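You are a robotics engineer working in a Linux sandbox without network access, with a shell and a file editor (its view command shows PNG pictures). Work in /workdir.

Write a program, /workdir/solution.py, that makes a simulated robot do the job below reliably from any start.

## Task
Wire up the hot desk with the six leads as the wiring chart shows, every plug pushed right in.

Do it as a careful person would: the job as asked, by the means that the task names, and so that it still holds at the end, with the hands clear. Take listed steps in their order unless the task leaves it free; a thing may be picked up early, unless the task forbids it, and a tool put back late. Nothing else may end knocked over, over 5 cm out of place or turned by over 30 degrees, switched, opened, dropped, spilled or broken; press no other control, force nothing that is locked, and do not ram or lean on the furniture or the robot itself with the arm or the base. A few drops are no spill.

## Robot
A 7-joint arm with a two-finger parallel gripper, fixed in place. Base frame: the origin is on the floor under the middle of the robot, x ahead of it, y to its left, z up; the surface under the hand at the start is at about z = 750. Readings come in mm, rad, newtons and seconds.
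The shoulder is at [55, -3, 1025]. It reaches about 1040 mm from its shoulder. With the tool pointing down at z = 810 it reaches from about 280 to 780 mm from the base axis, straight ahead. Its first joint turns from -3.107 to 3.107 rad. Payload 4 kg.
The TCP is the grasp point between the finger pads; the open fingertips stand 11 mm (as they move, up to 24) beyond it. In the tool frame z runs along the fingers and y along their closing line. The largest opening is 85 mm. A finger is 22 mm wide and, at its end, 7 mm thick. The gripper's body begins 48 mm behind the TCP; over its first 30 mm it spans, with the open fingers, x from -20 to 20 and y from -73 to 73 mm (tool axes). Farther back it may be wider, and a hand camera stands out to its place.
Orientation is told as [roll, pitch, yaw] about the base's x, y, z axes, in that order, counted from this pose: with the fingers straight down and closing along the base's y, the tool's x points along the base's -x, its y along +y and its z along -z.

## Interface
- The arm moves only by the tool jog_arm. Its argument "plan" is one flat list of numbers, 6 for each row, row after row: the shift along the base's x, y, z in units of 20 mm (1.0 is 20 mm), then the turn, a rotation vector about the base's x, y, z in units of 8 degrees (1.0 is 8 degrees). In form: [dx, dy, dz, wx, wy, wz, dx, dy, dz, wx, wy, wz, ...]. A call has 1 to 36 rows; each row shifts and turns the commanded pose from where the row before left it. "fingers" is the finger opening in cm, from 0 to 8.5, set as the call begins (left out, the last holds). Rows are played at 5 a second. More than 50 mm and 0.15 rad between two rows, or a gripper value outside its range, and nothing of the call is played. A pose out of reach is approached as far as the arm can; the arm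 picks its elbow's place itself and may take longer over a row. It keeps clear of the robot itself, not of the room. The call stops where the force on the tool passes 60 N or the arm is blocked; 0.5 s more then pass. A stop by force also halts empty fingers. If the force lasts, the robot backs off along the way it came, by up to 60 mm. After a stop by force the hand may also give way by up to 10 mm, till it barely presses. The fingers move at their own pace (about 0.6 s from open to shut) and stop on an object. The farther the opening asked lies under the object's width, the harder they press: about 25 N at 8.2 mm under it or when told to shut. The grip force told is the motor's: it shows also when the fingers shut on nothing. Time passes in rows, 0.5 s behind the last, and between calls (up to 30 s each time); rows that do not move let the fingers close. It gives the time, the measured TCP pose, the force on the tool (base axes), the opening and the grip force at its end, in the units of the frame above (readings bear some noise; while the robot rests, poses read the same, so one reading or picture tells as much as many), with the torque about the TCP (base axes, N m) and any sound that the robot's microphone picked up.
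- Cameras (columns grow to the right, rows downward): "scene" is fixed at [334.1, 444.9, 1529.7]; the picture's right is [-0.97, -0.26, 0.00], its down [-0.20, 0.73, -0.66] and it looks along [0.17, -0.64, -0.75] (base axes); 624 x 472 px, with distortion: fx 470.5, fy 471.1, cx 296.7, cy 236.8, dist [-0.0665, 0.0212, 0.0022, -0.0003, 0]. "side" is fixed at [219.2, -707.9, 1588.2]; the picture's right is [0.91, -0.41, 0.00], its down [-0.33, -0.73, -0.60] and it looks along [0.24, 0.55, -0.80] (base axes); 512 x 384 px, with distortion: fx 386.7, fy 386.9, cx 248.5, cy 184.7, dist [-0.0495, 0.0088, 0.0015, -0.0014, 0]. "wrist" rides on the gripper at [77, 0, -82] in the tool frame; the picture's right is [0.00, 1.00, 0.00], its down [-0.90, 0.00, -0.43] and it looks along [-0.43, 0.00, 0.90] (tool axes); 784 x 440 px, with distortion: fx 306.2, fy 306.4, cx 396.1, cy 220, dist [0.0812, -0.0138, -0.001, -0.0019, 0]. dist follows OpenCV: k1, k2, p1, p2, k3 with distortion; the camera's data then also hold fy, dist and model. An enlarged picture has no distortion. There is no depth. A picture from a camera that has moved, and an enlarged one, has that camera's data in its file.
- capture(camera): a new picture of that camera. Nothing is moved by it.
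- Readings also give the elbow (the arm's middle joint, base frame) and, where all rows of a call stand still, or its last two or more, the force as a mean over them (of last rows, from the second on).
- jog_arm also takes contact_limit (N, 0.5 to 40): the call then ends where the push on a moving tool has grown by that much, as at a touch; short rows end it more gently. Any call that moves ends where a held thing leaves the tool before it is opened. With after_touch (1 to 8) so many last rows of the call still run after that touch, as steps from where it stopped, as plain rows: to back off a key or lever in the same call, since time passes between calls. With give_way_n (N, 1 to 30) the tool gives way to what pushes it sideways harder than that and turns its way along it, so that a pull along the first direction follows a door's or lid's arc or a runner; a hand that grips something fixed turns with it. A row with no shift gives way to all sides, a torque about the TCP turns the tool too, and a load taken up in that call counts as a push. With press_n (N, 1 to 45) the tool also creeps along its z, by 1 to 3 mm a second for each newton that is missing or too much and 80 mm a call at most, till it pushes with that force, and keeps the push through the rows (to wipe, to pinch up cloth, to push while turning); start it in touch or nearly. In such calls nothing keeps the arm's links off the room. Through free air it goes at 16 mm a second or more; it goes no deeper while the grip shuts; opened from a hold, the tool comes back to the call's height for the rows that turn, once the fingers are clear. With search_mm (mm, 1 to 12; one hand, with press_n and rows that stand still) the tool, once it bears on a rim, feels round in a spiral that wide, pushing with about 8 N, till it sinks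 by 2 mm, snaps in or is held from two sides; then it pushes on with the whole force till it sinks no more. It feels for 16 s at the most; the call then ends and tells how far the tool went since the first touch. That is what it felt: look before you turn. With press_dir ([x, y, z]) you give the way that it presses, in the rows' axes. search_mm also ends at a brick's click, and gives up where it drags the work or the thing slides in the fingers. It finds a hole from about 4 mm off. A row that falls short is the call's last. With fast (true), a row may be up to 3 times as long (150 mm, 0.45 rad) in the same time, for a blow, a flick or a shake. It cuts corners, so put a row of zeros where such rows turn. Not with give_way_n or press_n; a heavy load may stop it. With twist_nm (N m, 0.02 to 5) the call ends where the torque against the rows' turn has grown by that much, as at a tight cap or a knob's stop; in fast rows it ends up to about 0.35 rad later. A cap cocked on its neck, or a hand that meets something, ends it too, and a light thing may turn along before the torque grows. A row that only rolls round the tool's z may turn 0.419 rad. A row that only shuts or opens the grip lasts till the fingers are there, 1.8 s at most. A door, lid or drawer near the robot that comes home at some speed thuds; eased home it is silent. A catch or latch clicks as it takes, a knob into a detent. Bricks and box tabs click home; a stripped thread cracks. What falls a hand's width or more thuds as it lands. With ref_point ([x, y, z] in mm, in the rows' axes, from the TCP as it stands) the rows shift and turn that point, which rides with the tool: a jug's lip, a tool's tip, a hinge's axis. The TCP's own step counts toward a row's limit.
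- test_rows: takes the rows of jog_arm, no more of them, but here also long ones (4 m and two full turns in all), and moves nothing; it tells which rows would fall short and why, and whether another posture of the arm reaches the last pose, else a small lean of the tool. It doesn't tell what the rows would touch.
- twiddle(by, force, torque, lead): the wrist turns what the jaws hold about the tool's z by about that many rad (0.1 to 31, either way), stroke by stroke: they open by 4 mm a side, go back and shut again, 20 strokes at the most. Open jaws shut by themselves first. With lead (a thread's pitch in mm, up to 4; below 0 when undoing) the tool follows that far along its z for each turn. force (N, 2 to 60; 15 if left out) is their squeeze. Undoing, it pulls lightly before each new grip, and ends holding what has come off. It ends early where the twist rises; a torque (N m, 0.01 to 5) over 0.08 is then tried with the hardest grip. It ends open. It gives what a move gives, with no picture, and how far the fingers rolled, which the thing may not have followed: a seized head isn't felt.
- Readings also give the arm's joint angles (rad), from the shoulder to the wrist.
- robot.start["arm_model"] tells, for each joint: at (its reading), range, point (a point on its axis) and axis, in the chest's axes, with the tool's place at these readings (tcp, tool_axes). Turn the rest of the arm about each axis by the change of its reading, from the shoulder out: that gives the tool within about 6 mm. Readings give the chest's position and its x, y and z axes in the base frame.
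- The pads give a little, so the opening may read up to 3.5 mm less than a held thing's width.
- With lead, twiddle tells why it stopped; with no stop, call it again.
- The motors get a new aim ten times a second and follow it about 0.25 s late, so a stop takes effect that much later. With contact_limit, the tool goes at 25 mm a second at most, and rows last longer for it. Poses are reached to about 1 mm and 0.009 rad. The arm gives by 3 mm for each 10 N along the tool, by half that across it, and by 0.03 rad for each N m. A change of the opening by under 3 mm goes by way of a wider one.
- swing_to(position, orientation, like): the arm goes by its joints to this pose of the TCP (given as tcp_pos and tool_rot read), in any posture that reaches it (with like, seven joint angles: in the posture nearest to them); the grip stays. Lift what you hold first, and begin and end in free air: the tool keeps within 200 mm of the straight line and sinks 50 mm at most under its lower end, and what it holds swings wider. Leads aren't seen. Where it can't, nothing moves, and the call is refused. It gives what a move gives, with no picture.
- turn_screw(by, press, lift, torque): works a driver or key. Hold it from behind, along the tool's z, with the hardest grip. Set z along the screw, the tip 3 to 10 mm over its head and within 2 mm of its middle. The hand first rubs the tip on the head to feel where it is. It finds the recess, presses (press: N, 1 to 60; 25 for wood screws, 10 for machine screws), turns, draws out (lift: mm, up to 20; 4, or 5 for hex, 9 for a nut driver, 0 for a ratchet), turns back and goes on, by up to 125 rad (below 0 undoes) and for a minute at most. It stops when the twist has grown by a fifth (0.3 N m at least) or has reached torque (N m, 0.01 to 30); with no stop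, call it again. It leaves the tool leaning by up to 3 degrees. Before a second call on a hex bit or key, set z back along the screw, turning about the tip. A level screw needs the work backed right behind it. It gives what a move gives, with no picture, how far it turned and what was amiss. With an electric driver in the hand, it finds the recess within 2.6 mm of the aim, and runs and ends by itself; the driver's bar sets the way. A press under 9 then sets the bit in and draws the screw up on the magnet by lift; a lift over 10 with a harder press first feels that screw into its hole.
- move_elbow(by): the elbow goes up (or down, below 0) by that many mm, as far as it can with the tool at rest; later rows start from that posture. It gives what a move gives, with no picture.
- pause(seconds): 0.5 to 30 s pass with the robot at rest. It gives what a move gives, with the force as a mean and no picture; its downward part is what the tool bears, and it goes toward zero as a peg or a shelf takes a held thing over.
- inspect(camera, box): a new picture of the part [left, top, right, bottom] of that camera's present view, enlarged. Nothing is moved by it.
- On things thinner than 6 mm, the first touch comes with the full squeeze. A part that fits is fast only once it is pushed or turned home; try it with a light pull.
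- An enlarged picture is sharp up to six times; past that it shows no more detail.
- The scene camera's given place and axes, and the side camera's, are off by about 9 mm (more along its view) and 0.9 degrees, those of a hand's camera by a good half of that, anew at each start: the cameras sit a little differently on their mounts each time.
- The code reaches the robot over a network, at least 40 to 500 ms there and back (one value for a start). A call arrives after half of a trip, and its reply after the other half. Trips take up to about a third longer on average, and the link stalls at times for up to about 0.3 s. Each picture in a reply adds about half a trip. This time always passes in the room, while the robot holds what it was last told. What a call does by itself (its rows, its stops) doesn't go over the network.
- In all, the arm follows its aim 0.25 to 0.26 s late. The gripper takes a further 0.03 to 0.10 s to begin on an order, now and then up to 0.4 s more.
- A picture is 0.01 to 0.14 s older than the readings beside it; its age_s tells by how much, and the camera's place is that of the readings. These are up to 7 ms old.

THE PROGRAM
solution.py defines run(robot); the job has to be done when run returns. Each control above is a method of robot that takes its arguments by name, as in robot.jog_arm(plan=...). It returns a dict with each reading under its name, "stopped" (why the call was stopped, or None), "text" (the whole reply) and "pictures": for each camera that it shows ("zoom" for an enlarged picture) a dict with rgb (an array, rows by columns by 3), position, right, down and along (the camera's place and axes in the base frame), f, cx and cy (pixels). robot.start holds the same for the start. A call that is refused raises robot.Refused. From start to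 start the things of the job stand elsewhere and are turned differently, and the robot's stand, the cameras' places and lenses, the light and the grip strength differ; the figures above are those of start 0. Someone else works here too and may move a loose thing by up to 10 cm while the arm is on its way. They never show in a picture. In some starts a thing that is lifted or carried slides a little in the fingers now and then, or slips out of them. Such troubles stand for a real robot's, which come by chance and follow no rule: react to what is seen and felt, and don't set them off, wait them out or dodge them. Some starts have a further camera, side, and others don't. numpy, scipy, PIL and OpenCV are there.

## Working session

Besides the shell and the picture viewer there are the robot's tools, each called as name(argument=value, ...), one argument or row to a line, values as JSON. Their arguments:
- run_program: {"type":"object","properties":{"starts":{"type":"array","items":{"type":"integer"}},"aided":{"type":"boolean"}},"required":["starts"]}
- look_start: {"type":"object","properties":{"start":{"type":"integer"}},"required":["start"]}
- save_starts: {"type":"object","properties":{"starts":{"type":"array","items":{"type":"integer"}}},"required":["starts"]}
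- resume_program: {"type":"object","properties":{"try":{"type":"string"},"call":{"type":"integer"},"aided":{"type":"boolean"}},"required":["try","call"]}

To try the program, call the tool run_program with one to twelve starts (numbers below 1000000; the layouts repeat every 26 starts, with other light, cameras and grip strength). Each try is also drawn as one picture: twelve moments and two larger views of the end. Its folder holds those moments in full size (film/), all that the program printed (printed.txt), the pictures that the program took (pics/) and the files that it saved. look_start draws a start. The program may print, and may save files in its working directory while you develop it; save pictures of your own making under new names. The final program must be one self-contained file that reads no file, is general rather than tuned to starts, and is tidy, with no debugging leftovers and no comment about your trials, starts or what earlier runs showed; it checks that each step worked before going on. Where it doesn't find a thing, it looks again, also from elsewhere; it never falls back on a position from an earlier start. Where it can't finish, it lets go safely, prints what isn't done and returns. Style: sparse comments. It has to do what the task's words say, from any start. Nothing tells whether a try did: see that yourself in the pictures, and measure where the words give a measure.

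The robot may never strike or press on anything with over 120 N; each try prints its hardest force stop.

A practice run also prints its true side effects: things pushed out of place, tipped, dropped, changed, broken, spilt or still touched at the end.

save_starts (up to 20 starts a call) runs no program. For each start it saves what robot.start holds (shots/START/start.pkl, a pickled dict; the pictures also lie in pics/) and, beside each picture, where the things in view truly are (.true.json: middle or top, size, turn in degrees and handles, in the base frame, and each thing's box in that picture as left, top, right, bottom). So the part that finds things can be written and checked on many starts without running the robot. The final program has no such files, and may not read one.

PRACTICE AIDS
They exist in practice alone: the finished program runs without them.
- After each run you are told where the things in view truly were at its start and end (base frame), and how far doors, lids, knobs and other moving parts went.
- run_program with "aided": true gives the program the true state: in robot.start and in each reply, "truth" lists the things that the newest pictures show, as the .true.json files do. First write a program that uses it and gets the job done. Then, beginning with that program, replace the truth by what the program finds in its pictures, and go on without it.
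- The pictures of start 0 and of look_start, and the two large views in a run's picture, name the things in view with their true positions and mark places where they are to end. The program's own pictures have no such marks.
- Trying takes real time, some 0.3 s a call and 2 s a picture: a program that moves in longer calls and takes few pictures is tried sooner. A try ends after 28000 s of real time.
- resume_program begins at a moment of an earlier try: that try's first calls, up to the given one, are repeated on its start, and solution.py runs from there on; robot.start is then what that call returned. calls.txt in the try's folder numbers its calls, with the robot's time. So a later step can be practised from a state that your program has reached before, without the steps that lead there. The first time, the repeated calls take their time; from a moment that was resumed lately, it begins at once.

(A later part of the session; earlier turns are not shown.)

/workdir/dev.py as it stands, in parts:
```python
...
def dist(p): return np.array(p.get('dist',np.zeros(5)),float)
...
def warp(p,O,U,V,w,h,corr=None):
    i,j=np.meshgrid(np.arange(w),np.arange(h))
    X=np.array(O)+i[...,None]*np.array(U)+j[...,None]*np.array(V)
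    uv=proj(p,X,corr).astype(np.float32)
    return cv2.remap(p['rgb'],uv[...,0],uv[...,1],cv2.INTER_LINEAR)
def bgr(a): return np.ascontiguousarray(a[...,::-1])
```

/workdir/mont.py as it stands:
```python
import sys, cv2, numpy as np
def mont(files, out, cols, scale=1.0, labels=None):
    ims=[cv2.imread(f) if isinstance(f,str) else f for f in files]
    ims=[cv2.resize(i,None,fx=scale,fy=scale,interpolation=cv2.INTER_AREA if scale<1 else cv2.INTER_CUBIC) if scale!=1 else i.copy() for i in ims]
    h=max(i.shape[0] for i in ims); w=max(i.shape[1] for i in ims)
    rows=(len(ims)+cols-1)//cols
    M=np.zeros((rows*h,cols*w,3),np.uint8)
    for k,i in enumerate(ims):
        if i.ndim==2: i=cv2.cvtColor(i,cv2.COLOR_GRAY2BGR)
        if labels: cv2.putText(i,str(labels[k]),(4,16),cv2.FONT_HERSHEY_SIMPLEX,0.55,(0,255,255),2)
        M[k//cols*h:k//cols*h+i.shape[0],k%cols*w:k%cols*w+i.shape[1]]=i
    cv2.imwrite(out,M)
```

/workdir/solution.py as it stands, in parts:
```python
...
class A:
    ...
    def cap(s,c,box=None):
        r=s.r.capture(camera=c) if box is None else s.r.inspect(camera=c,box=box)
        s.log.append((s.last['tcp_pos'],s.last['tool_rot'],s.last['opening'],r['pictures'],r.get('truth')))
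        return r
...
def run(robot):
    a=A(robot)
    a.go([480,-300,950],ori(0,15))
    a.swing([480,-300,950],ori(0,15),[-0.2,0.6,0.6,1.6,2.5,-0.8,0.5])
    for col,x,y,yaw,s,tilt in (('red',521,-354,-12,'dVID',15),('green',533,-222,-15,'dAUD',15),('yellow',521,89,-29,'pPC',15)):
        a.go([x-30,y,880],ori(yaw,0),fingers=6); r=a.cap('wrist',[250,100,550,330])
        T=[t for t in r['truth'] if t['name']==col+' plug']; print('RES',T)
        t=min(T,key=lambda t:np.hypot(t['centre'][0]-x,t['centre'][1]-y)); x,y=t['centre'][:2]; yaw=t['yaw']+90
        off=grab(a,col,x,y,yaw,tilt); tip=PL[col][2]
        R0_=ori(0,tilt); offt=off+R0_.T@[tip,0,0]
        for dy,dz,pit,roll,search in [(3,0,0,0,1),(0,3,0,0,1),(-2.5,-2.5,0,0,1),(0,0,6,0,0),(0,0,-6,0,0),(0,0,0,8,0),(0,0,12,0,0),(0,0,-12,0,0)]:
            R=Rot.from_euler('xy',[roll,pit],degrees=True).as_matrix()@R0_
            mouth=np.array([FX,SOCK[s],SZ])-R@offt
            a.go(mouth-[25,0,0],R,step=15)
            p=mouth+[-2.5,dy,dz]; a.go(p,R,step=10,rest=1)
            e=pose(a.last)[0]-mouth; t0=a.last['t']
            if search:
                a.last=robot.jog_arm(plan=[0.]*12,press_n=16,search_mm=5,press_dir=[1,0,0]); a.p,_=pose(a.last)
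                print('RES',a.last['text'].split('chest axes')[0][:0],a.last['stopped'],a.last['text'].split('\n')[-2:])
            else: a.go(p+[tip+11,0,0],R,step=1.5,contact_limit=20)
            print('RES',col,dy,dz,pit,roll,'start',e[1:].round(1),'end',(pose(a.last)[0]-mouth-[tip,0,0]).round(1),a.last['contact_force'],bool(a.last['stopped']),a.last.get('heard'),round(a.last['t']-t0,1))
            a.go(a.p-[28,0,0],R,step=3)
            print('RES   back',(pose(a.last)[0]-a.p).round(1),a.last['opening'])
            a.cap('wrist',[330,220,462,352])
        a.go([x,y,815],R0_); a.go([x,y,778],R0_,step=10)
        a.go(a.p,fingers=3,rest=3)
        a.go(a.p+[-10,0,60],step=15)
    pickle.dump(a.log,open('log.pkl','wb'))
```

```bash
cd /workdir; grep RES runs/009_start0/printed.txt | cut -c1-330; python3 -c "
from dev import *
L=pickle.load(open('runs/009_start0/log.pkl','rb'))
mont([bgr(list(l[3].values())[0]['rgb'])[:,200:560] for k,l in enumerate(L) if k%10],'v/a.png',9,0.55)
"
```

```text
RES []
Traceback (most recent call last):
  File "<string>", line 3, in <module>
    L=pickle.load(open('runs/009_start0/log.pkl','rb'))
                  ~~~~^^^^^^^^^^^^^^^^^^^^^^^^^^^^^^^^
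FileNotFoundError: [Errno 2] No such file or directory: 'runs/009_start0/log.pkl'
```

```bash
cd /workdir; python3 - <<'E'
s=open('solution.py').read()
s=s.replace("        t=min(T,key","        if T: t=min(T,key").replace("r=a.cap('wrist',[250,100,550,330])","r=a.cap('wrist')")
open('solution.py','w').write(s)
E
```

```text
(no output)
```

run_program(
  starts=[0],
  aided=true,
)

```text
start 0: the program ran to its end; ended at 322 s after 161 calls; force stops 0; side effects: none; picture: runs/010_start0/film.png
truly, at the start (base frame, mm): black lead middle [368.0, 60.0, 752.0]; black plug middle [490.0, 22.0, 756.0], turned -122.0 degrees; black plug middle [457.0, -32.0, 756.0], turned -122.0 degrees; blue lead middle [424.0, -58.0, 753.0]; blue plug middle [552.0, -88.0, 756.0], turned -120.0 degrees; blue plug middle [520.0, -144.0, 756.0], turned -120.0 degrees; yellow lead middle [426.0, 177.0, 753.0]; yellow plug middle [551.0, 145.0, 756.0], turned -119.0 degrees; yellow plug middle [521.0, 89.0, 756.0], turned -119.0 degrees; white lead middle [344.0, -503.0, 752.0]; white plug middle [470.0, -477.0, 755.0], turned -93.0 degrees; white plug middle [466.0, -541.0, 755.0], turned -93.0 degrees; green lead middle [402.0, -219.0, 752.0]; green plug middle [533.0, -222.0, 755.0], turned -105.0 degrees; green plug middle [516.0, -284.0, 755.0], turned -105.0 degrees; red lead middle [393.0, -359.0, 753.0]
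truly, at the end (base frame, mm): black lead middle [368.0, 60.0, 752.0]; black plug middle [490.0, 22.0, 756.0], turned -122.0 degrees; black plug middle [457.0, -32.0, 756.0], turned -122.0 degrees; blue lead middle [424.0, -58.0, 753.0]; blue plug middle [552.0, -88.0, 756.0], turned -120.0 degrees; blue plug middle [520.0, -144.0, 756.0], turned -120.0 degrees; yellow lead middle [424.0, 143.0, 753.0]; yellow plug middle [563.0, 159.0, 756.0], turned -94.0 degrees; yellow plug middle [533.0, 87.0, 756.0], turned -96.0 degrees; white lead middle [344.0, -503.0, 752.0]; white plug middle [470.0, -477.0, 755.0], turned -93.0 degrees; white plug middle [466.0, -541.0, 755.0], turned -93.0 degrees; green lead middle [420.0, -274.0, 758.0]; green plug middle [544.0, -224.0, 755.0], turned -99.0 degrees; green plug middle [545.0, -298.0, 755.0], turned -75.0 degrees; red lead middle [408.0, -389.0, 753.0]
2 ]  
go [576.1 110.2 820. ] err [ 1.1 -0.7 -0.4] [ 0.004 -0.009 -0.002] t 299.0 F [-0.2, -0.1, -0.9] 14.3 25.1 [ 0.55  0.77  0.56  1.6   2.64 -0.85  0.2 ]  
go [600.1 110.2 820. ] err [-14.5   0.   -1.1] [ 0.004  0.003 -0.004] t 302.7 F [-2.1, 0.0, -1.5] 14.3 25.0 [ 0.54  0.79  0.56  1.56  2.63 -0.89  0.19] stopped in row 15: the force on the tool changed by as much as was asked; the commanded pose now lies on the row's line, as far along as the tool got {'stopped in row 15': "the force on the tool changed by as much as was asked; the commanded pose now lies on the row's line, as far along as the tool got"}
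RES yellow 0 0 12 0 start [-0.7 -0.4] end [-6.   0.  -1.1] [-2.1, 0.0, -1.5] True None 3.7
go [557.6 110.2 818.9] err [ 0.5 -0.2  1.7] [-0.002 -0.007  0.005] t 305.4 F [0.1, -0.1, -0.5] 14.3 24.6 [ 0.58  0.74  0.57  1.67  2.64 -0.82  0.21]  
RES   back [ 0.5 -0.2  1.7] 14.3
go [544.9 110.2 806.2] err [0.4 0.2 0.6] [-0.002 -0.009  0.006] t 307.4 F [0.4, 0.2, 0.0] 14.3 24.7 [0.43 0.6  0.16 2.15 2.42 0.08 0.43]  
go [567.4 110.2 806.2] err [0.  0.9 1.1] [-0.003 -0.007  0.006] t 308.9 F [0.1, 0.0, 1.0] 14.3 24.0 [0.45 0.63 0.21 2.08 2.41 0.02 0.44]  
go [591.4 110.2 806.2] err [-13.8  -0.3   0.5] [-0.     0.009  0.005] t 312.7 F [-0.6, 0.4, -0.2] 14.3 24.7 [ 0.46  0.64  0.26  2.03  2.4  -0.04  0.45] stopped in row 16: the force on the tool changed by as much as was asked; the commanded pose now lies on the row's line, as far along as the tool got {'stopped in row 16': "the force on the tool changed by as much as was asked; the commanded pose now lies on the row's line, as far along as the tool got"}
RES yellow 0 0 -12 0 start [0.9 1.1] end [-5.3 -0.3  0.5] [-0.6, 0.4, -0.2] True None 3.8
go [549.6 109.9 806.7] err [0.7 0.4 0.5] [-0.    -0.018 -0.002] t 315.4 F [0.1, 0.2, 0.1] 14.3 25.2 [0.42 0.61 0.15 2.14 2.38 0.09 0.45]  
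RES   back [0.7 0.4 0.5] 14.3
go [521.  89. 815.] err [0.6 0.3 0.3] [-0.005 -0.022  0.001] t 316.9 F [-0.1, 0.5, 0.2] 14.3 25.3 [ 0.58  0.59  0.48  2.05  2.49 -0.33  0.39]  
go [521.  89. 778.] err [0.9 0.6 0.1] [-0.005 -0.021 -0.001] t 318.4 F [0.1, -0.5, -0.9] 14.3 24.4 [ 0.48  0.66  0.35  2.07  2.41 -0.22  0.46]  
go [521.  89. 778.] err [0.9 0.6 0.2] [-0.005 -0.021  0.001] t 320.1 F [-1.2, 0.8, 0.8] 30.5 0.1 [ 0.48  0.66  0.35  2.07  2.41 -0.22  0.46]  {'mean force': [0.19, 0.01, -0.19]}
go [511.  89. 838.] err [-1.3  1.3  2. ] [-0.004 -0.022  0.001] t 321.8 F [-0.5, 0.1, -0.1] 30.5 0.1 [ 0.66  0.53  0.57  2.07  2.53 -0.39  0.35]
```

```bash
cd /workdir; grep RES runs/010_start0/printed.txt | cut -c1-330; python3 -c "
from dev import *
L=pickle.load(open('runs/010_start0/log.pkl','rb'))
mont([bgr(list(l[3].values())[0]['rgb'])[:,200:560] for k,l in enumerate(L) if k%10],'v/a.png',9,0.55)
"
```

```text
RES []
RES  stopped in row 2: it sank and bears again, or is held from two sides; the commanded pose is now the measured one ['heard: snap', 'stopped in row 2: it sank and bears again, or is held from two sides; the commanded pose is now the measured one']
RES red 3 0 0 0 start [3.6 0.3] end [ 0.5 -0.7 -0.1] [-2.2, -0.9, -0.3] True snap 6.4
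RES   back [ 0.4  0.  -0.9] 20.4
RES  stopped in row 2: it sank and bears again, or is held from two sides; the commanded pose is now the measured one ['heard: snap', 'stopped in row 2: it sank and bears again, or is held from two sides; the commanded pose is now the measured one']
RES red 0 3 0 0 start [0.5 2.1] end [ 2.  -0.8  2.1] [-1.1, 0.3, -0.3] True snap 4.2
RES   back [0.4 0.  0.9] 20.4
RES  None ['chest position: [0.1, -0.0, 1024.8]', 'chest axes: [[1.0, 0.0, 0.0001], [0.0, 1.0, 0.0002], [-0.0001, -0.0002, 1.0]]']
RES red -2.5 -2.5 0 0 start [-1.6 -2.9] end [-5.5  1.2 -5.1] [-6.8, -5.4, -2.8] False None 17.7
RES   back [6.1 6.  2.6] 20.4
RES red 0 0 6 0 start [5.7 2.6] end [-4.9  4.8  2.4] [-1.9, 1.6, 0.3] True None 2.7
RES   back [1.2 0.  0.1] 20.4
RES red 0 0 -6 0 start [-0.5 -0.7] end [-0.3 -0.6 -0.3] [-16.4, 3.1, 5.8] False snap 3.5
RES   back [-0.   0.2  0.2] 20.4
RES red 0 0 0 8 start [-0.5  0.6] end [-6.8 -0.7 -0.6] [-3.2, 1.3, -1.2] True None 3.2
RES   back [1.3 0.7 0.1] 20.4
RES red 0 0 12 0 start [1.3 0.2] end [-4.4 -0.3 -0.6] [-1.9, -0.1, -1.8] True None 3.5
RES   back [1.4 0.7 0.9] 20.4
RES red 0 0 -12 0 start [0.5 0.9] end [-0.9 -0.4  0.4] [-16.3, 0.8, 4.8] False snap 3.5
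RES   back [-0.5  0.4  0.2] 20.4
RES [{'name': 'green plug', 'centre': [533.0, -222.0, 755.0], 'size': [10.0, 10.0, 52.0], 'yaw': -105.0, 'tilt': 90, 'foot_top_z': [750.0, 760.0]}, {'name': 'green plug', 'centre': [516.0, -284.0, 755.0], 'size': [10.0, 10.0, 52.0], 'yaw': -105.0, 'tilt': 90, 'foot_top_z': [750.0, 760.0]}]
RES  stopped in row 2: it sank and bears again, or is held from two sides; the commanded pose is now the measured one ['heard: snap', 'stopped in row 2: it sank and bears again, or is held from two sides; the commanded pose is now the measured one']
RES green 3 0 0 0 start [4.  1.5] end [ 1.6  0.2 -1.7] [-1.1, -0.6, -0.5] True snap 7.7
RES   back [ 0.2 -0.4  0.5] 9.6
RES  stopped in row 2: it sank and bears again, or is held from two sides; the commanded pose is now the measured one ['heard: snap', 'stopped in row 2: it sank and bears again, or is held from two sides; the commanded pose is now the measured one']
RES green 0 3 0 0 start [-0.6  2.7] end [ 2.8  0.2 -0.9] [-1.3, -0.3, -0.9] True snap 7.2
RES   back [0.3 0.6 0.5] 9.6
RES  stopped in row 2: it sank and bears again, or is held from two sides; the commanded pose is now the measured one ['chest axes: [[1.0, 0.0, 0.0], [0.0, 1.0, 0.0], [0.0, 0.0, 1.0]]', 'stopped in row 2: it sank and bears again, or is held from two sides; the commanded pose is now the measured one']
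RES green -2.5 -2.5 0 0 start [-2.6 -1.9] end [-1.  -0.4  0.8] [-1.1, 0.5, -1.0] True None 5.5
RES   back [-0.1  0.9  0. ] 9.6
RES green 0 0 6 0 start [ 0.2 -0.6] end [-2.4 -0.4 -0.2] [-1.2, 0.5, -0.8] True None 4.2
RES   back [ 0.1  0.6 -0.3] 9.6
RES green 0 0 -6 0 start [0.  0.8] end [-11.2  -0.6  -0.3] [-2.1, 0.8, 0.5] True None 3.1
RES   back [-0.3  1.2  0.2] 9.6
RES green 0 0 0 8 start [0.5 0.3] end [-11.3   1.3  -0.7] [-1.0, 0.1, 0.0] True None 3.1
RES   back [-0.7 -0.9  1.7] 9.6
RES green 0 0 12 0 start [-0.2  2.1] end [-12.5  -0.4   0.4] [-2.5, 0.4, -0.1] True None 3.3
RES   back [0.7 0.6 1. ] 9.6
RES green 0 0 -12 0 start [0.5 0. ] end [-1.5  0.  -6.8] [-15.4, 1.5, -4.6] False None 4.1
RES   back [1.2 0.  1.4] 9.6
RES [{'name': 'yellow plug', 'centre': [551.0, 145.0, 756.0], 'size': [14.0, 12.0, 51.0], 'yaw': -119.0, 'tilt': 90, 'foot_top_z': [750.0, 762.0]}, {'name': 'yellow plug', 'centre': [521.0, 89.0, 756.0], 'size': [14.0, 12.0, 51.0], 'yaw': -119.0, 'tilt': 90, 'foot_top_z': [750.0, 762.0]}]
RES  stopped in row 2: it sank and bears again, or is held from two sides; the commanded pose is now the measured one ['heard: snap', 'stopped in row 2: it sank and bears again, or is held from two sides; the commanded pose is now the measured one']
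RES yellow 3 0 0 0 start [3.6 0.2] end [ 1.1 -0.3 -0. ] [-1.8, 0.3, -0.6] True snap 6.4
RES   back [ 0.6 -0.2  0.6] 14.3
RES  stopped in row 2: it sank and bears again, or is held from two sides; the commanded pose is now the measured one ['chest axes: [[1.0, 0.0, 0.0], [0.0, 1.0, 0.0], [0.0, 0.0, 1.0]]', 'stopped in row 2: it sank and bears again, or is held from two sides; the commanded pose is now the measured one']
RES yellow 0 3 0 0 start [-0.3  3.7] end [-2.1 -0.1  1.7] [-2.1, 0.6, -0.8] True None 3.8
RES   back [-0.2  1.   0.1] 14.3
RES  stopped in row 2: it sank and bears again, or is held from two sides; the commanded pose is now the measured one ['chest axes: [[1.0, 0.0, 0.0], [0.0, 1.0, 0.0], [0.0, 0.0, 1.0]]', 'stopped in row 2: it sank and bears again, or is held from two sides; the commanded pose is now the measured one']
RES yellow -2.5 -2.5 0 0 start [-1.8 -2.5] end [-0.7 -0.8  4.1] [-1.0, -0.8, 0.4] True None 6.1
RES   back [0.7 0.8 0. ] 14.3
RES yellow 0 0 6 0 start [ 0.  -0.7] end [-6.8 -0.2  0. ] [-2.6, 0.3, 0.3] True None 3.5
RES   back [ 0.5  0.2 -0.1] 14.3
RES yellow 0 0 -6 0 start [-0.5 -0.3] end [ 0.3  0.2 -0.2] [-17.7, -2.1, 7.3] False snap 3.9
RES   back [1.3 0.9 0.1] 14.3
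RES yellow 0 0 0 8 start [-0.2 -0.4] end [-9.9 -0.1 -0.6] [-2.6, 0.7, 1.4] True None 3.1
RES   back [1.1 0.6 0.1] 14.3
RES yellow 0 0 12 0 start [-0.7 -0.4] end [-6.   0.  -1.1] [-2.1, 0.0, -1.5] True None 3.7
RES   back [ 0.5 -0.2  1.7] 14.3
RES yellow 0 0 -12 0 start [0.9 1.1] end [-5.3 -0.3  0.5] [-0.6, 0.4, -0.2] True None 3.8
RES   back [0.7 0.4 0.5] 14.3
```

View /workdir/v/a.png

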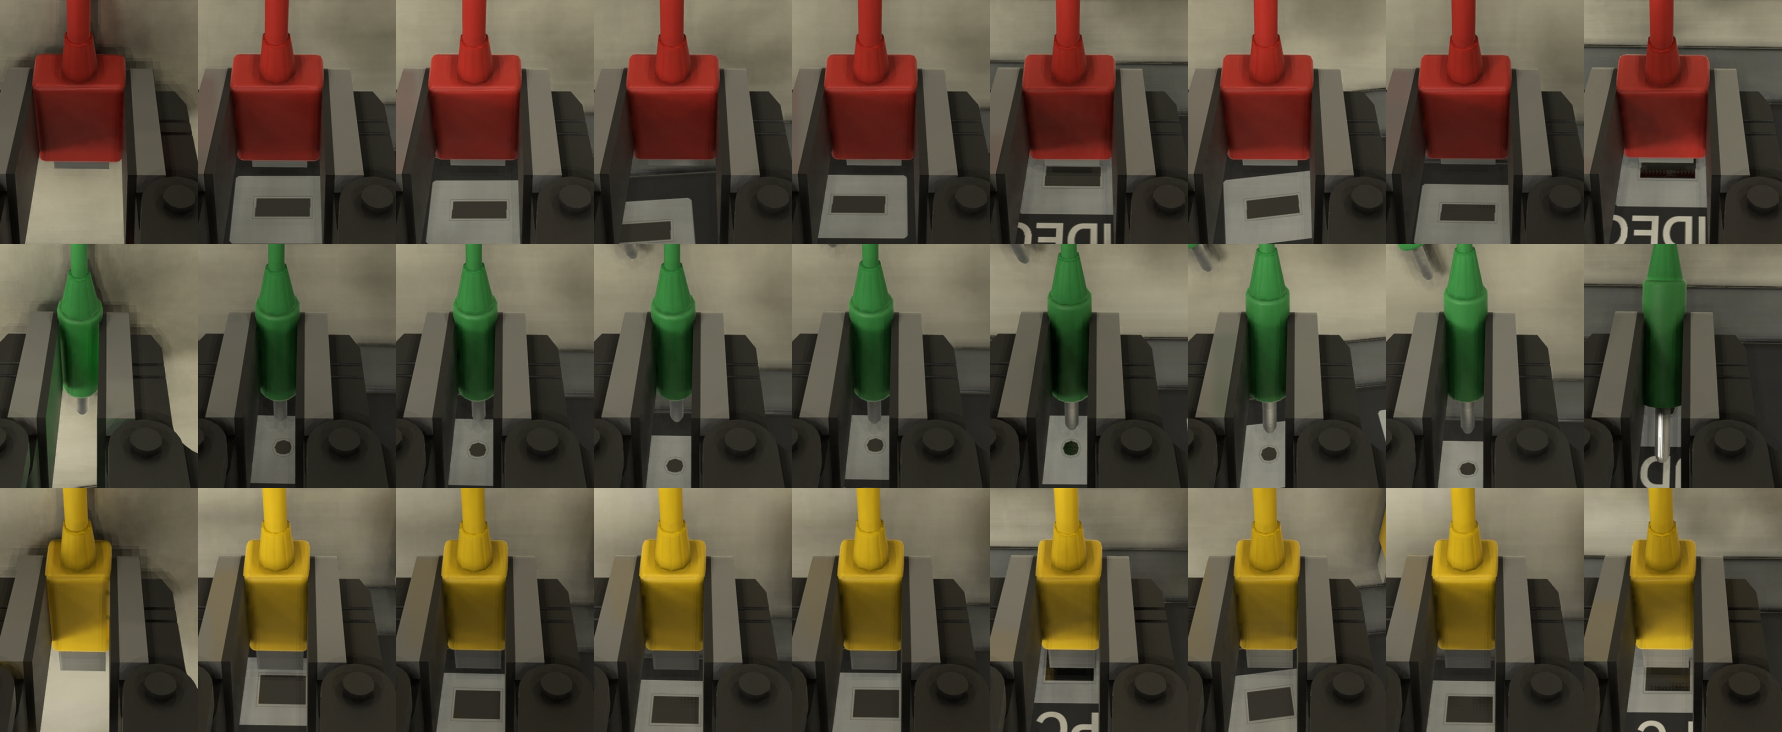

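```bash
cd /workdir; python3 -c "
from dev import *
q=np.load('q0.npy')
L=pickle.load(open('runs/004_start0/log.pkl','rb'))
P=[list(l[3].values())[0] for l in L]
ims=[]
def grid(im,res,v0,z0):
    for v in range(-450,500,50):
        i=int((v0-v)/res); cv2.line(im,(i,0),(i,10),(0,255,255),1); cv2.putText(im,str(v),(i+2,20),0,0.4,(0,255,255),1)
    for z in range(-200,1300,20 if res<0.6 else 50):
        j=int((z0-z)/res); cv2.line(im,(0,j),(10,j),(0,255,255),1); cv2.putText(im,str(z),(12,j+4),0,0.35,(0,255,255),1)
    return im
for k in (4,14,22):
    p=P[k]
    im=bgr(warp(p,[606.7,-224.8+470,900],[0,-0.5,0],[0,0,-0.5],1800,300,q[:6]))
    ims.append(grid(im,0.5,470,900))
mont(ims,'v/a.png',1)
s=pickle.load(open('shots/0/start.pkl','rb'))['pictures']
ims=[]
for p,z in ((s['scene'],762),(s['scene'],832),(s['side'],762),(s['side'],900)):
    im=bgr(warp(p,[606.7+250,-224.8+470,z],[0,-1,0],[-1,0,0],900,330))
    ims.append(grid(im,1,470,250))
mont(ims,'v/b.png',2)
"
```

```text
(no output)
```

View /workdir/v/a.png

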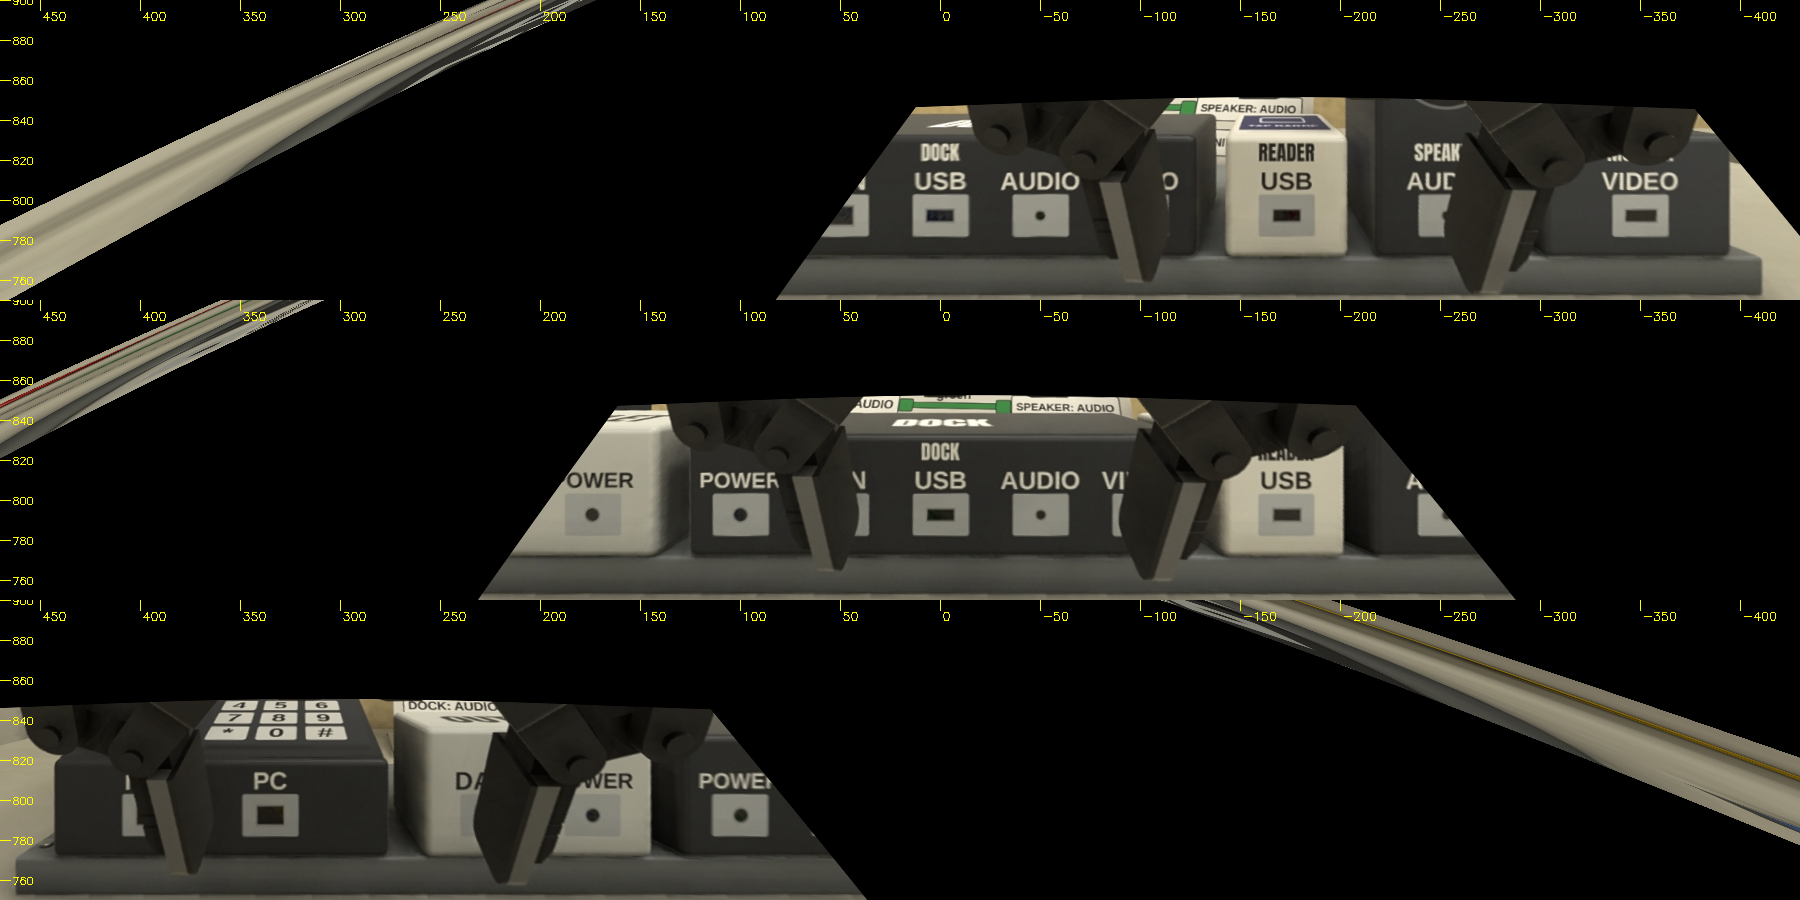

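View /workdir/v/b.png

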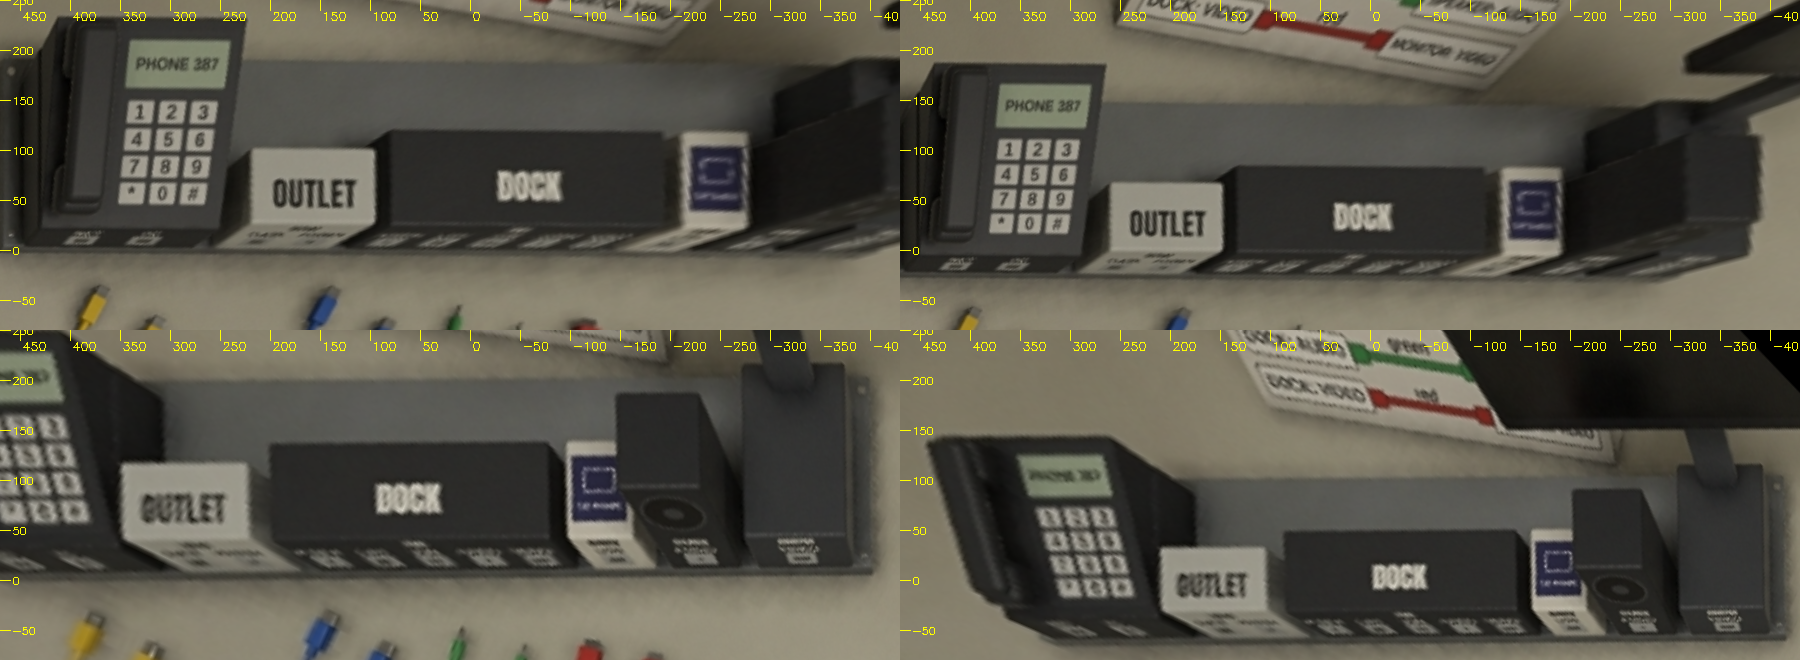

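```bash
cd /workdir; mkdir -p src; cat > src/a_head.py <<'E'
"""Wires up the hot desk: six leads, twelve plugs.

Work is done in the rail's frame: x goes into the devices' front, y runs to the left along it
from the dock's USB socket, z is the height over the desk. Lengths are in mm, angles in degrees.
"""
import itertools
from collections import namedtuple

import cv2
import numpy as np
from scipy.optimize import least_squares
from scipy.spatial.transform import Rotation

DESK_Z = 750.0
SOCKET_Z = 42.4

# body width and height, tip length, width and height, cord radius, round or not
Kind = namedtuple("Kind", "width height tip tip_w tip_h cord round")
POWER = Kind(12, 12, 10, 5.5, 5.5, 2.0, True)
NETWORK = Kind(14, 12, 13, 11.7, 8, 2.5, False)
USB = Kind(16, 10, 9, 12, 4.5, 2.0, False)
AUDIO = Kind(10, 10, 14, 3.5, 3.5, 1.75, True)
VIDEO = Kind(20, 11, 9, 14, 4.5, 2.5, False)
BODY, SLEEVE = 28.0, 10.0

# place along the rail, kind, on a white device or not
SOCKETS = {
    "PHONE NET": (395, NETWORK, False), "PHONE PC": (335, NETWORK, False),
    "OUTLET DATA": (226, NETWORK, True), "OUTLET POWER": (174, POWER, True),
    "DOCK POWER": (100, POWER, False), "DOCK LAN": (50, NETWORK, False),
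    "DOCK USB": (0, USB, False), "DOCK AUDIO": (-50, AUDIO, False),
    "DOCK VIDEO": (-100, VIDEO, False), "READER USB": (-173, USB, True),
    "SPEAKER AUDIO": (-253, AUDIO, False), "MONITOR VIDEO": (-350, VIDEO, False),
}
# the wiring chart, each lead's left socket first
CHART = {
    "black": ("OUTLET POWER", "DOCK POWER"), "blue": ("PHONE NET", "OUTLET DATA"),
    "yellow": ("PHONE PC", "DOCK LAN"), "white": ("DOCK USB", "READER USB"),
    "green": ("DOCK AUDIO", "SPEAKER AUDIO"), "red": ("DOCK VIDEO", "MONITOR VIDEO"),
}
KIND = {colour: SOCKETS[ends[0]][1] for colour, ends in CHART.items()}

UP = np.array([0.0, 0.0, 1.0])
FINGERS_DOWN = np.diag([-1.0, 1.0, -1.0])


def turn(yaw=0.0, pitch=0.0, roll=0.0):
    """A positive pitch raises the x axis."""
    return Rotation.from_euler("xyz", [roll, -pitch, yaw], degrees=True).as_matrix()


def hand(yaw, lean):
    """The tool's axes with the camera behind the fingers and the wrist leaning back."""
    return turn(yaw, lean) @ FINGERS_DOWN


def heading(yaw):
    return np.array([np.cos(np.radians(yaw)), np.sin(np.radians(yaw)), 0.0])


def wrap(angle):
    return (angle + 180.0) % 360.0 - 180.0


def rotvec(matrix):
    return Rotation.from_matrix(matrix).as_rotvec()


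def rotation(vector):
    return Rotation.from_rotvec(vector).as_matrix()


def grid(xs, ys, zs):
    return np.stack(np.meshgrid(xs, ys, zs, indexing="ij"), -1).reshape(-1, 3).astype(float)


class Frame:
    """An upright frame, given in the robot's base frame."""

    def __init__(self, x=0.0, y=0.0, z=DESK_Z, yaw=0.0):
        self.origin, self.yaw, self.axes = np.array([x, y, z], float), yaw, turn(yaw)

    def from_base(self, point):
        return (np.asarray(point, float) - self.origin) @ self.axes

    def to_base(self, point):
        return np.asarray(point, float) @ self.axes.T + self.origin


class View:
    """A picture with its camera placed in a frame; mount corrects the camera's given place and axes."""

    def __init__(self, picture, frame, mount=np.zeros(6)):
        self.picture, self.rgb = picture, picture["rgb"]
        given = rotation(rotvec(np.array([picture[k] for k in ("right", "down", "along")], float).T))
        self.axes = frame.axes.T @ given @ rotation(mount[3:])
        self.eye = frame.from_base(np.array(picture["position"], float) + given @ mount[:3])
        self.focal = np.array([picture["f"], picture.get("fy", picture["f"])], float)
        self.middle = np.array([picture["cx"], picture["cy"]], float)
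        self.dist = np.array(picture.get("dist", np.zeros(5)), float)

    def project(self, points):
        """Pixels of points; those behind or far beside the camera land outside the picture."""
        c = (np.asarray(points, float) - self.eye) @ self.axes
        depth = np.maximum(c[..., 2], 1e-3)
        x, y = c[..., 0] / depth, c[..., 1] / depth
        r2 = np.minimum(x * x + y * y, 3.0)
        k1, k2, p1, p2 = self.dist[:4]
        gain = 1 + k1 * r2 + k2 * r2 * r2
        x, y = np.clip(x, -3, 3), np.clip(y, -3, 3)
        bent = np.stack([x * gain + 2 * p1 * x * y + p2 * (r2 + 2 * x * x),
                         y * gain + p1 * (r2 + 2 * y * y) + 2 * p2 * x * y], -1)
        return np.where((c[..., 2] > 1)[..., None], bent * self.focal + self.middle, -1e4)

    def sees(self, points, margin=0):
        pixels = self.project(points)
        return np.all((pixels >= margin) & (pixels <= np.array(self.rgb.shape[1::-1]) - 1 - margin), -1)

    def sample(self, image, points):
        """Values of an image of this view at a 2D array of points."""
        pixels = self.project(points).astype(np.float32)
        return cv2.remap(image, pixels[..., 0], pixels[..., 1], cv2.INTER_LINEAR)

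    def grey(self):
        return self.rgb.astype(np.float32).mean(2)


def plane(corner, across, down, shape):
    rows, columns = np.mgrid[:shape[0], :shape[1]]
    return np.asarray(corner, float) + columns[..., None] * np.asarray(across) + rows[..., None] * np.asarray(down)

E
cat > src/b_rail.py <<'E'

# ---------------------------------------------------------------- the rail

# height, x range, y range and weight of light (+) and dark (-) patches
RAIL_LOOK = [
    (0, -36, -12, -410, 460, 1.0), (0, -12, 60, 475, 510, 1.0), (0, -12, 60, -460, -425, 1.0),
    (20, 0, 18, -405, 130, -0.7), (20, 0, 18, 270, 455, -0.7),
    (84, 6, 66, 150, 250, 1.0), (84, 6, 84, -120, 120, -0.5), (84, 0, 12, -198, -148, 2.0),
    (84, 6, 84, -390, -225, -0.3), (84, 6, 100, 385, 440, -0.5),
]


def find_rail(views):
    """The rail's frame to about 2 cm from its light and dark parts, and how well they matched (0 to 1)."""
    cell, corner, shape, start = 6.0, np.array([-60, -480]), (30, 170), np.array([200, -1100, 0])
    stencils = {}
    for z, x0, x1, y0, y1, weight in RAIL_LOOK:
        (i0, j0), (i1, j1) = np.round((np.array([[x0, y0], [x1, y1]]) - corner) / cell).astype(int)
        stencils.setdefault(z, np.zeros(shape, np.float32))[i0:i1, j0:j1] = weight
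    full = sum(np.abs(s).sum() for s in stencils.values())
    lights = []
    for view in views:
        grey = cv2.GaussianBlur(view.grey(), (0, 0), 1.0)
        lights.append(np.clip((grey / np.percentile(grey, 85) - 0.6) / 0.15, -1, 1).astype(np.float32))
    flat = plane(start, [0, cell, 0], [cell, 0, 0], (150, 370))

    def best_at(yaw):
        score = 0
        for z, stencil in stencils.items():
            points = (flat + z * UP) @ turn(yaw).T
            seen = sum(view.sample(light, points) for view, light in zip(views, lights))
            score = score + cv2.matchTemplate(seen, stencil, cv2.TM_CCORR)
        i, j = np.unravel_index(score.argmax(), score.shape)
        x, y, _ = turn(yaw) @ (start + [i * cell - corner[0] - cell / 2, j * cell - corner[1] - cell / 2, 0])
        return score[i, j] / full / len(views), yaw, x, y

    rough = max(best_at(yaw) for yaw in np.arange(-75, 76, 3.0))[1]
    score, yaw, x, y = max(best_at(rough + d) for d in np.arange(-2, 2.1, 0.5))
    return Frame(x, y, DESK_Z, yaw), score

E
cat > build.sh <<'E'
cd /workdir; cat src/[a-y]_*.py > core.py; if [ "$1" = final ]; then cp core.py solution.py; else cat core.py ${1:-src/z_dev.py} > solution.py; fi
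E
cat src/[a-y]_*.py > core.py; cat > t_rail.py <<'E'
from core import *
import pickle,time
np.set_printoptions(precision=1,suppress=True,linewidth=200)
for i in range(32):
    s=pickle.load(open(f'shots/{i}/start.pkl','rb')); P=s['pictures']
    out=[]
    t=time.time()
    for cams in (['scene'],['wrist'],['side']):
        f,sc=find_rail([View(P[c],Frame()) for c in cams])
        out.append(f'{f.origin[0]:5.0f} {f.origin[1]:5.0f} {f.yaw:5.1f} {sc:.2f}')
        if cams==['scene']: b=f.from_base([0,0,0])
    print(i,' | '.join(out),b[:2],np.array(P['wrist']['position'])-s['tcp_pos'],round(time.time()-t,1))
E
python3 t_rail.py
```

```text
0   603  -214  -0.5 0.82 |   514  -256  -4.5 0.54 |   607  -204   0.5 0.85 [-605.  209.] [-77.3   0.3  80.7] 4.9
1   605  -217   1.5 0.81 |   591  -226  -0.5 0.67 |   601  -228   0.5 0.83 [-599.  233.] [-76.4  -0.2  80.9] 5.3
2   530   404  46.0 0.88 |   513   395  45.5 0.68 |   516   379  47.0 0.80 [-659.  101.] [-77.3   0.   80.9] 4.8
3   615  -286  -0.5 0.81 |   441  -612   1.5 0.48 |   609  -262  -0.5 0.85 [-617.  281.] [-77.3   0.1  81.1] 4.8
4   538   387  45.5 0.82 |   306   585  46.5 0.62 |   547   378  45.5 0.77 [-653.  113.] [-77.1  -0.3  80.9] 4.4
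5   358  -529 -43.0 0.81 |   331  -515 -45.5 0.64 |   348  -510 -44.0 0.80 [-623.  143.] [-76.9  -0.2  80.8] 4.5
6   535  -285   1.5 0.90 |   553  -270   0.5 0.64 |   562  -277   1.0 0.79 [-527.  299.] [-77.4  -0.2  80.9] 4.5
7   613  -204   0.5 0.79 |   593  -173   0.0 0.74 |   609  -178  -0.5 0.81 [-611.  209.] [-76.7  -0.3  81. ] 4.5
8   594  -207  -1.5 0.88 |   599  -203   0.0 0.54 |   589  -234   0.5 0.87 [-599.  191.] [-77.3   0.2  80.9] 4.6
9   581  -143   0.0 0.86 |   550  -172  -0.5 0.68 |   554  -175   1.0 0.86 [-581.  143.] [-76.3   0.1  80.7] 4.5
10   584  -195  -1.0 0.84 |   586  -172  -0.5 0.63 |   575  -203   0.0 0.85 [-587.  185.] [-76.6   0.1  80.8] 4.2
11   623  -119   0.0 0.81 |   593  -125   0.0 0.72 |   599  -131   0.0 0.81 [-623.  119.] [-77.3  -0.1  80.8] 4.3
12   618   305  45.0 0.81 |   622   301  45.0 0.68 |   607   311  45.5 0.86 [-653.  221.] [-76.9   0.4  81.2] 4.3
13   557   398  44.0 0.80 |   686   133  74.0 0.42 |   545   386  44.5 0.83 [-677.  101.] [-77.3   0.2  81. ] 4.6
14   594  -150   0.5 0.86 |   594  -126   0.5 0.71 |   587  -131   0.0 0.89 [-593.  155.] [-76.6  -0.1  80.7] 4.2
15   563  -167   0.0 0.84 |   548  -169   1.0 0.75 |   554  -175   1.0 0.77 [-563.  167.] [-76.6  -0.1  80.7] 4.2
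16   537  -200   1.0 0.82 |   552  -168   0.5 0.66 |   566  -175   1.0 0.84 [-533.  209.] [-76.9  -0.4  80.9] 4.4
17   307  -444 -46.5 0.81 |   306  -481 -45.5 0.64 |   318  -478 -45.0 0.83 [-533.   83.] [-77.    0.5  80.7] 4.4
18   617   -42   0.5 0.79 |   594   -66   0.5 0.63 |   588   -66   0.5 0.83 [-617.   47.] [-76.4  -0.2  80.7] 4.3
19   601   280  45.0 0.90 |   363   543  45.0 0.65 |   618   314  45.0 0.90 [-623.  227.] [-76.9  -0.2  81. ] 4.5
20   546   352  45.0 0.79 |   546   369  45.0 0.71 |   560   366  45.5 0.86 [-635.  137.] [-77.   -0.6  80.8] 4.4
21   545  -119   0.0 0.82 |   539  -119   0.0 0.82 |   539  -125   0.0 0.84 [-545.  119.] [-76.4   0.   80.6] 4.6
22   522   404  46.0 0.81 |   517   399  45.5 0.58 |   521   412  45.5 0.83 [-653.   95.] [-76.5  -0.1  80.9] 5.2
23   536   383  46.5 0.75 |   550   373  45.0 0.70 |   551   384  43.0 0.72 [-647.  125.] [-76.9   0.5  80.2] 4.7
24   578   350  46.0 0.81 |   337   576  45.5 0.67 |   577   349  45.5 0.86 [-653.  173.] [-77.1   0.1  81. ] 4.6
25   557   398  44.0 0.85 |   550   365  45.0 0.71 |   549   371  46.5 0.81 [-677.  101.] [-77.3   0.2  80.9] 4.6
26   589  -216   0.5 0.80 |   599  -227   0.0 0.69 |   601  -222   0.5 0.88 [-587.  221.] [-77.5   0.3  80.8] 4.9
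27   621  -240   1.0 0.82 |   512  -553   8.5 0.48 |   625  -222   0.5 0.81 [-617.  251.] [-76.5  -0.1  81. ] 4.8
28   513   412  46.0 0.90 |   503   411  44.5 0.73 |   500   407  45.5 0.91 [-653.   83.] [-77.1  -0.3  80.8] 5.1
29   635  -287   0.0 0.84 |   593  -269   0.0 0.54 |   601  -258   0.5 0.82 [-635.  287.] [-77.3   0.1  80.7] 5.4
30   496   348  43.5 0.78 |   545   360  44.5 0.60 |   555   378  45.5 0.77 [-599.   89.] [-77.1  -0.2  80.7] 5.7
31   339  -516 -45.0 0.86 |   344  -512 -45.0 0.80 |   331  -535 -44.5 0.83 [-605.  125.] [-76.5   0.1  80.8] 4.8
```

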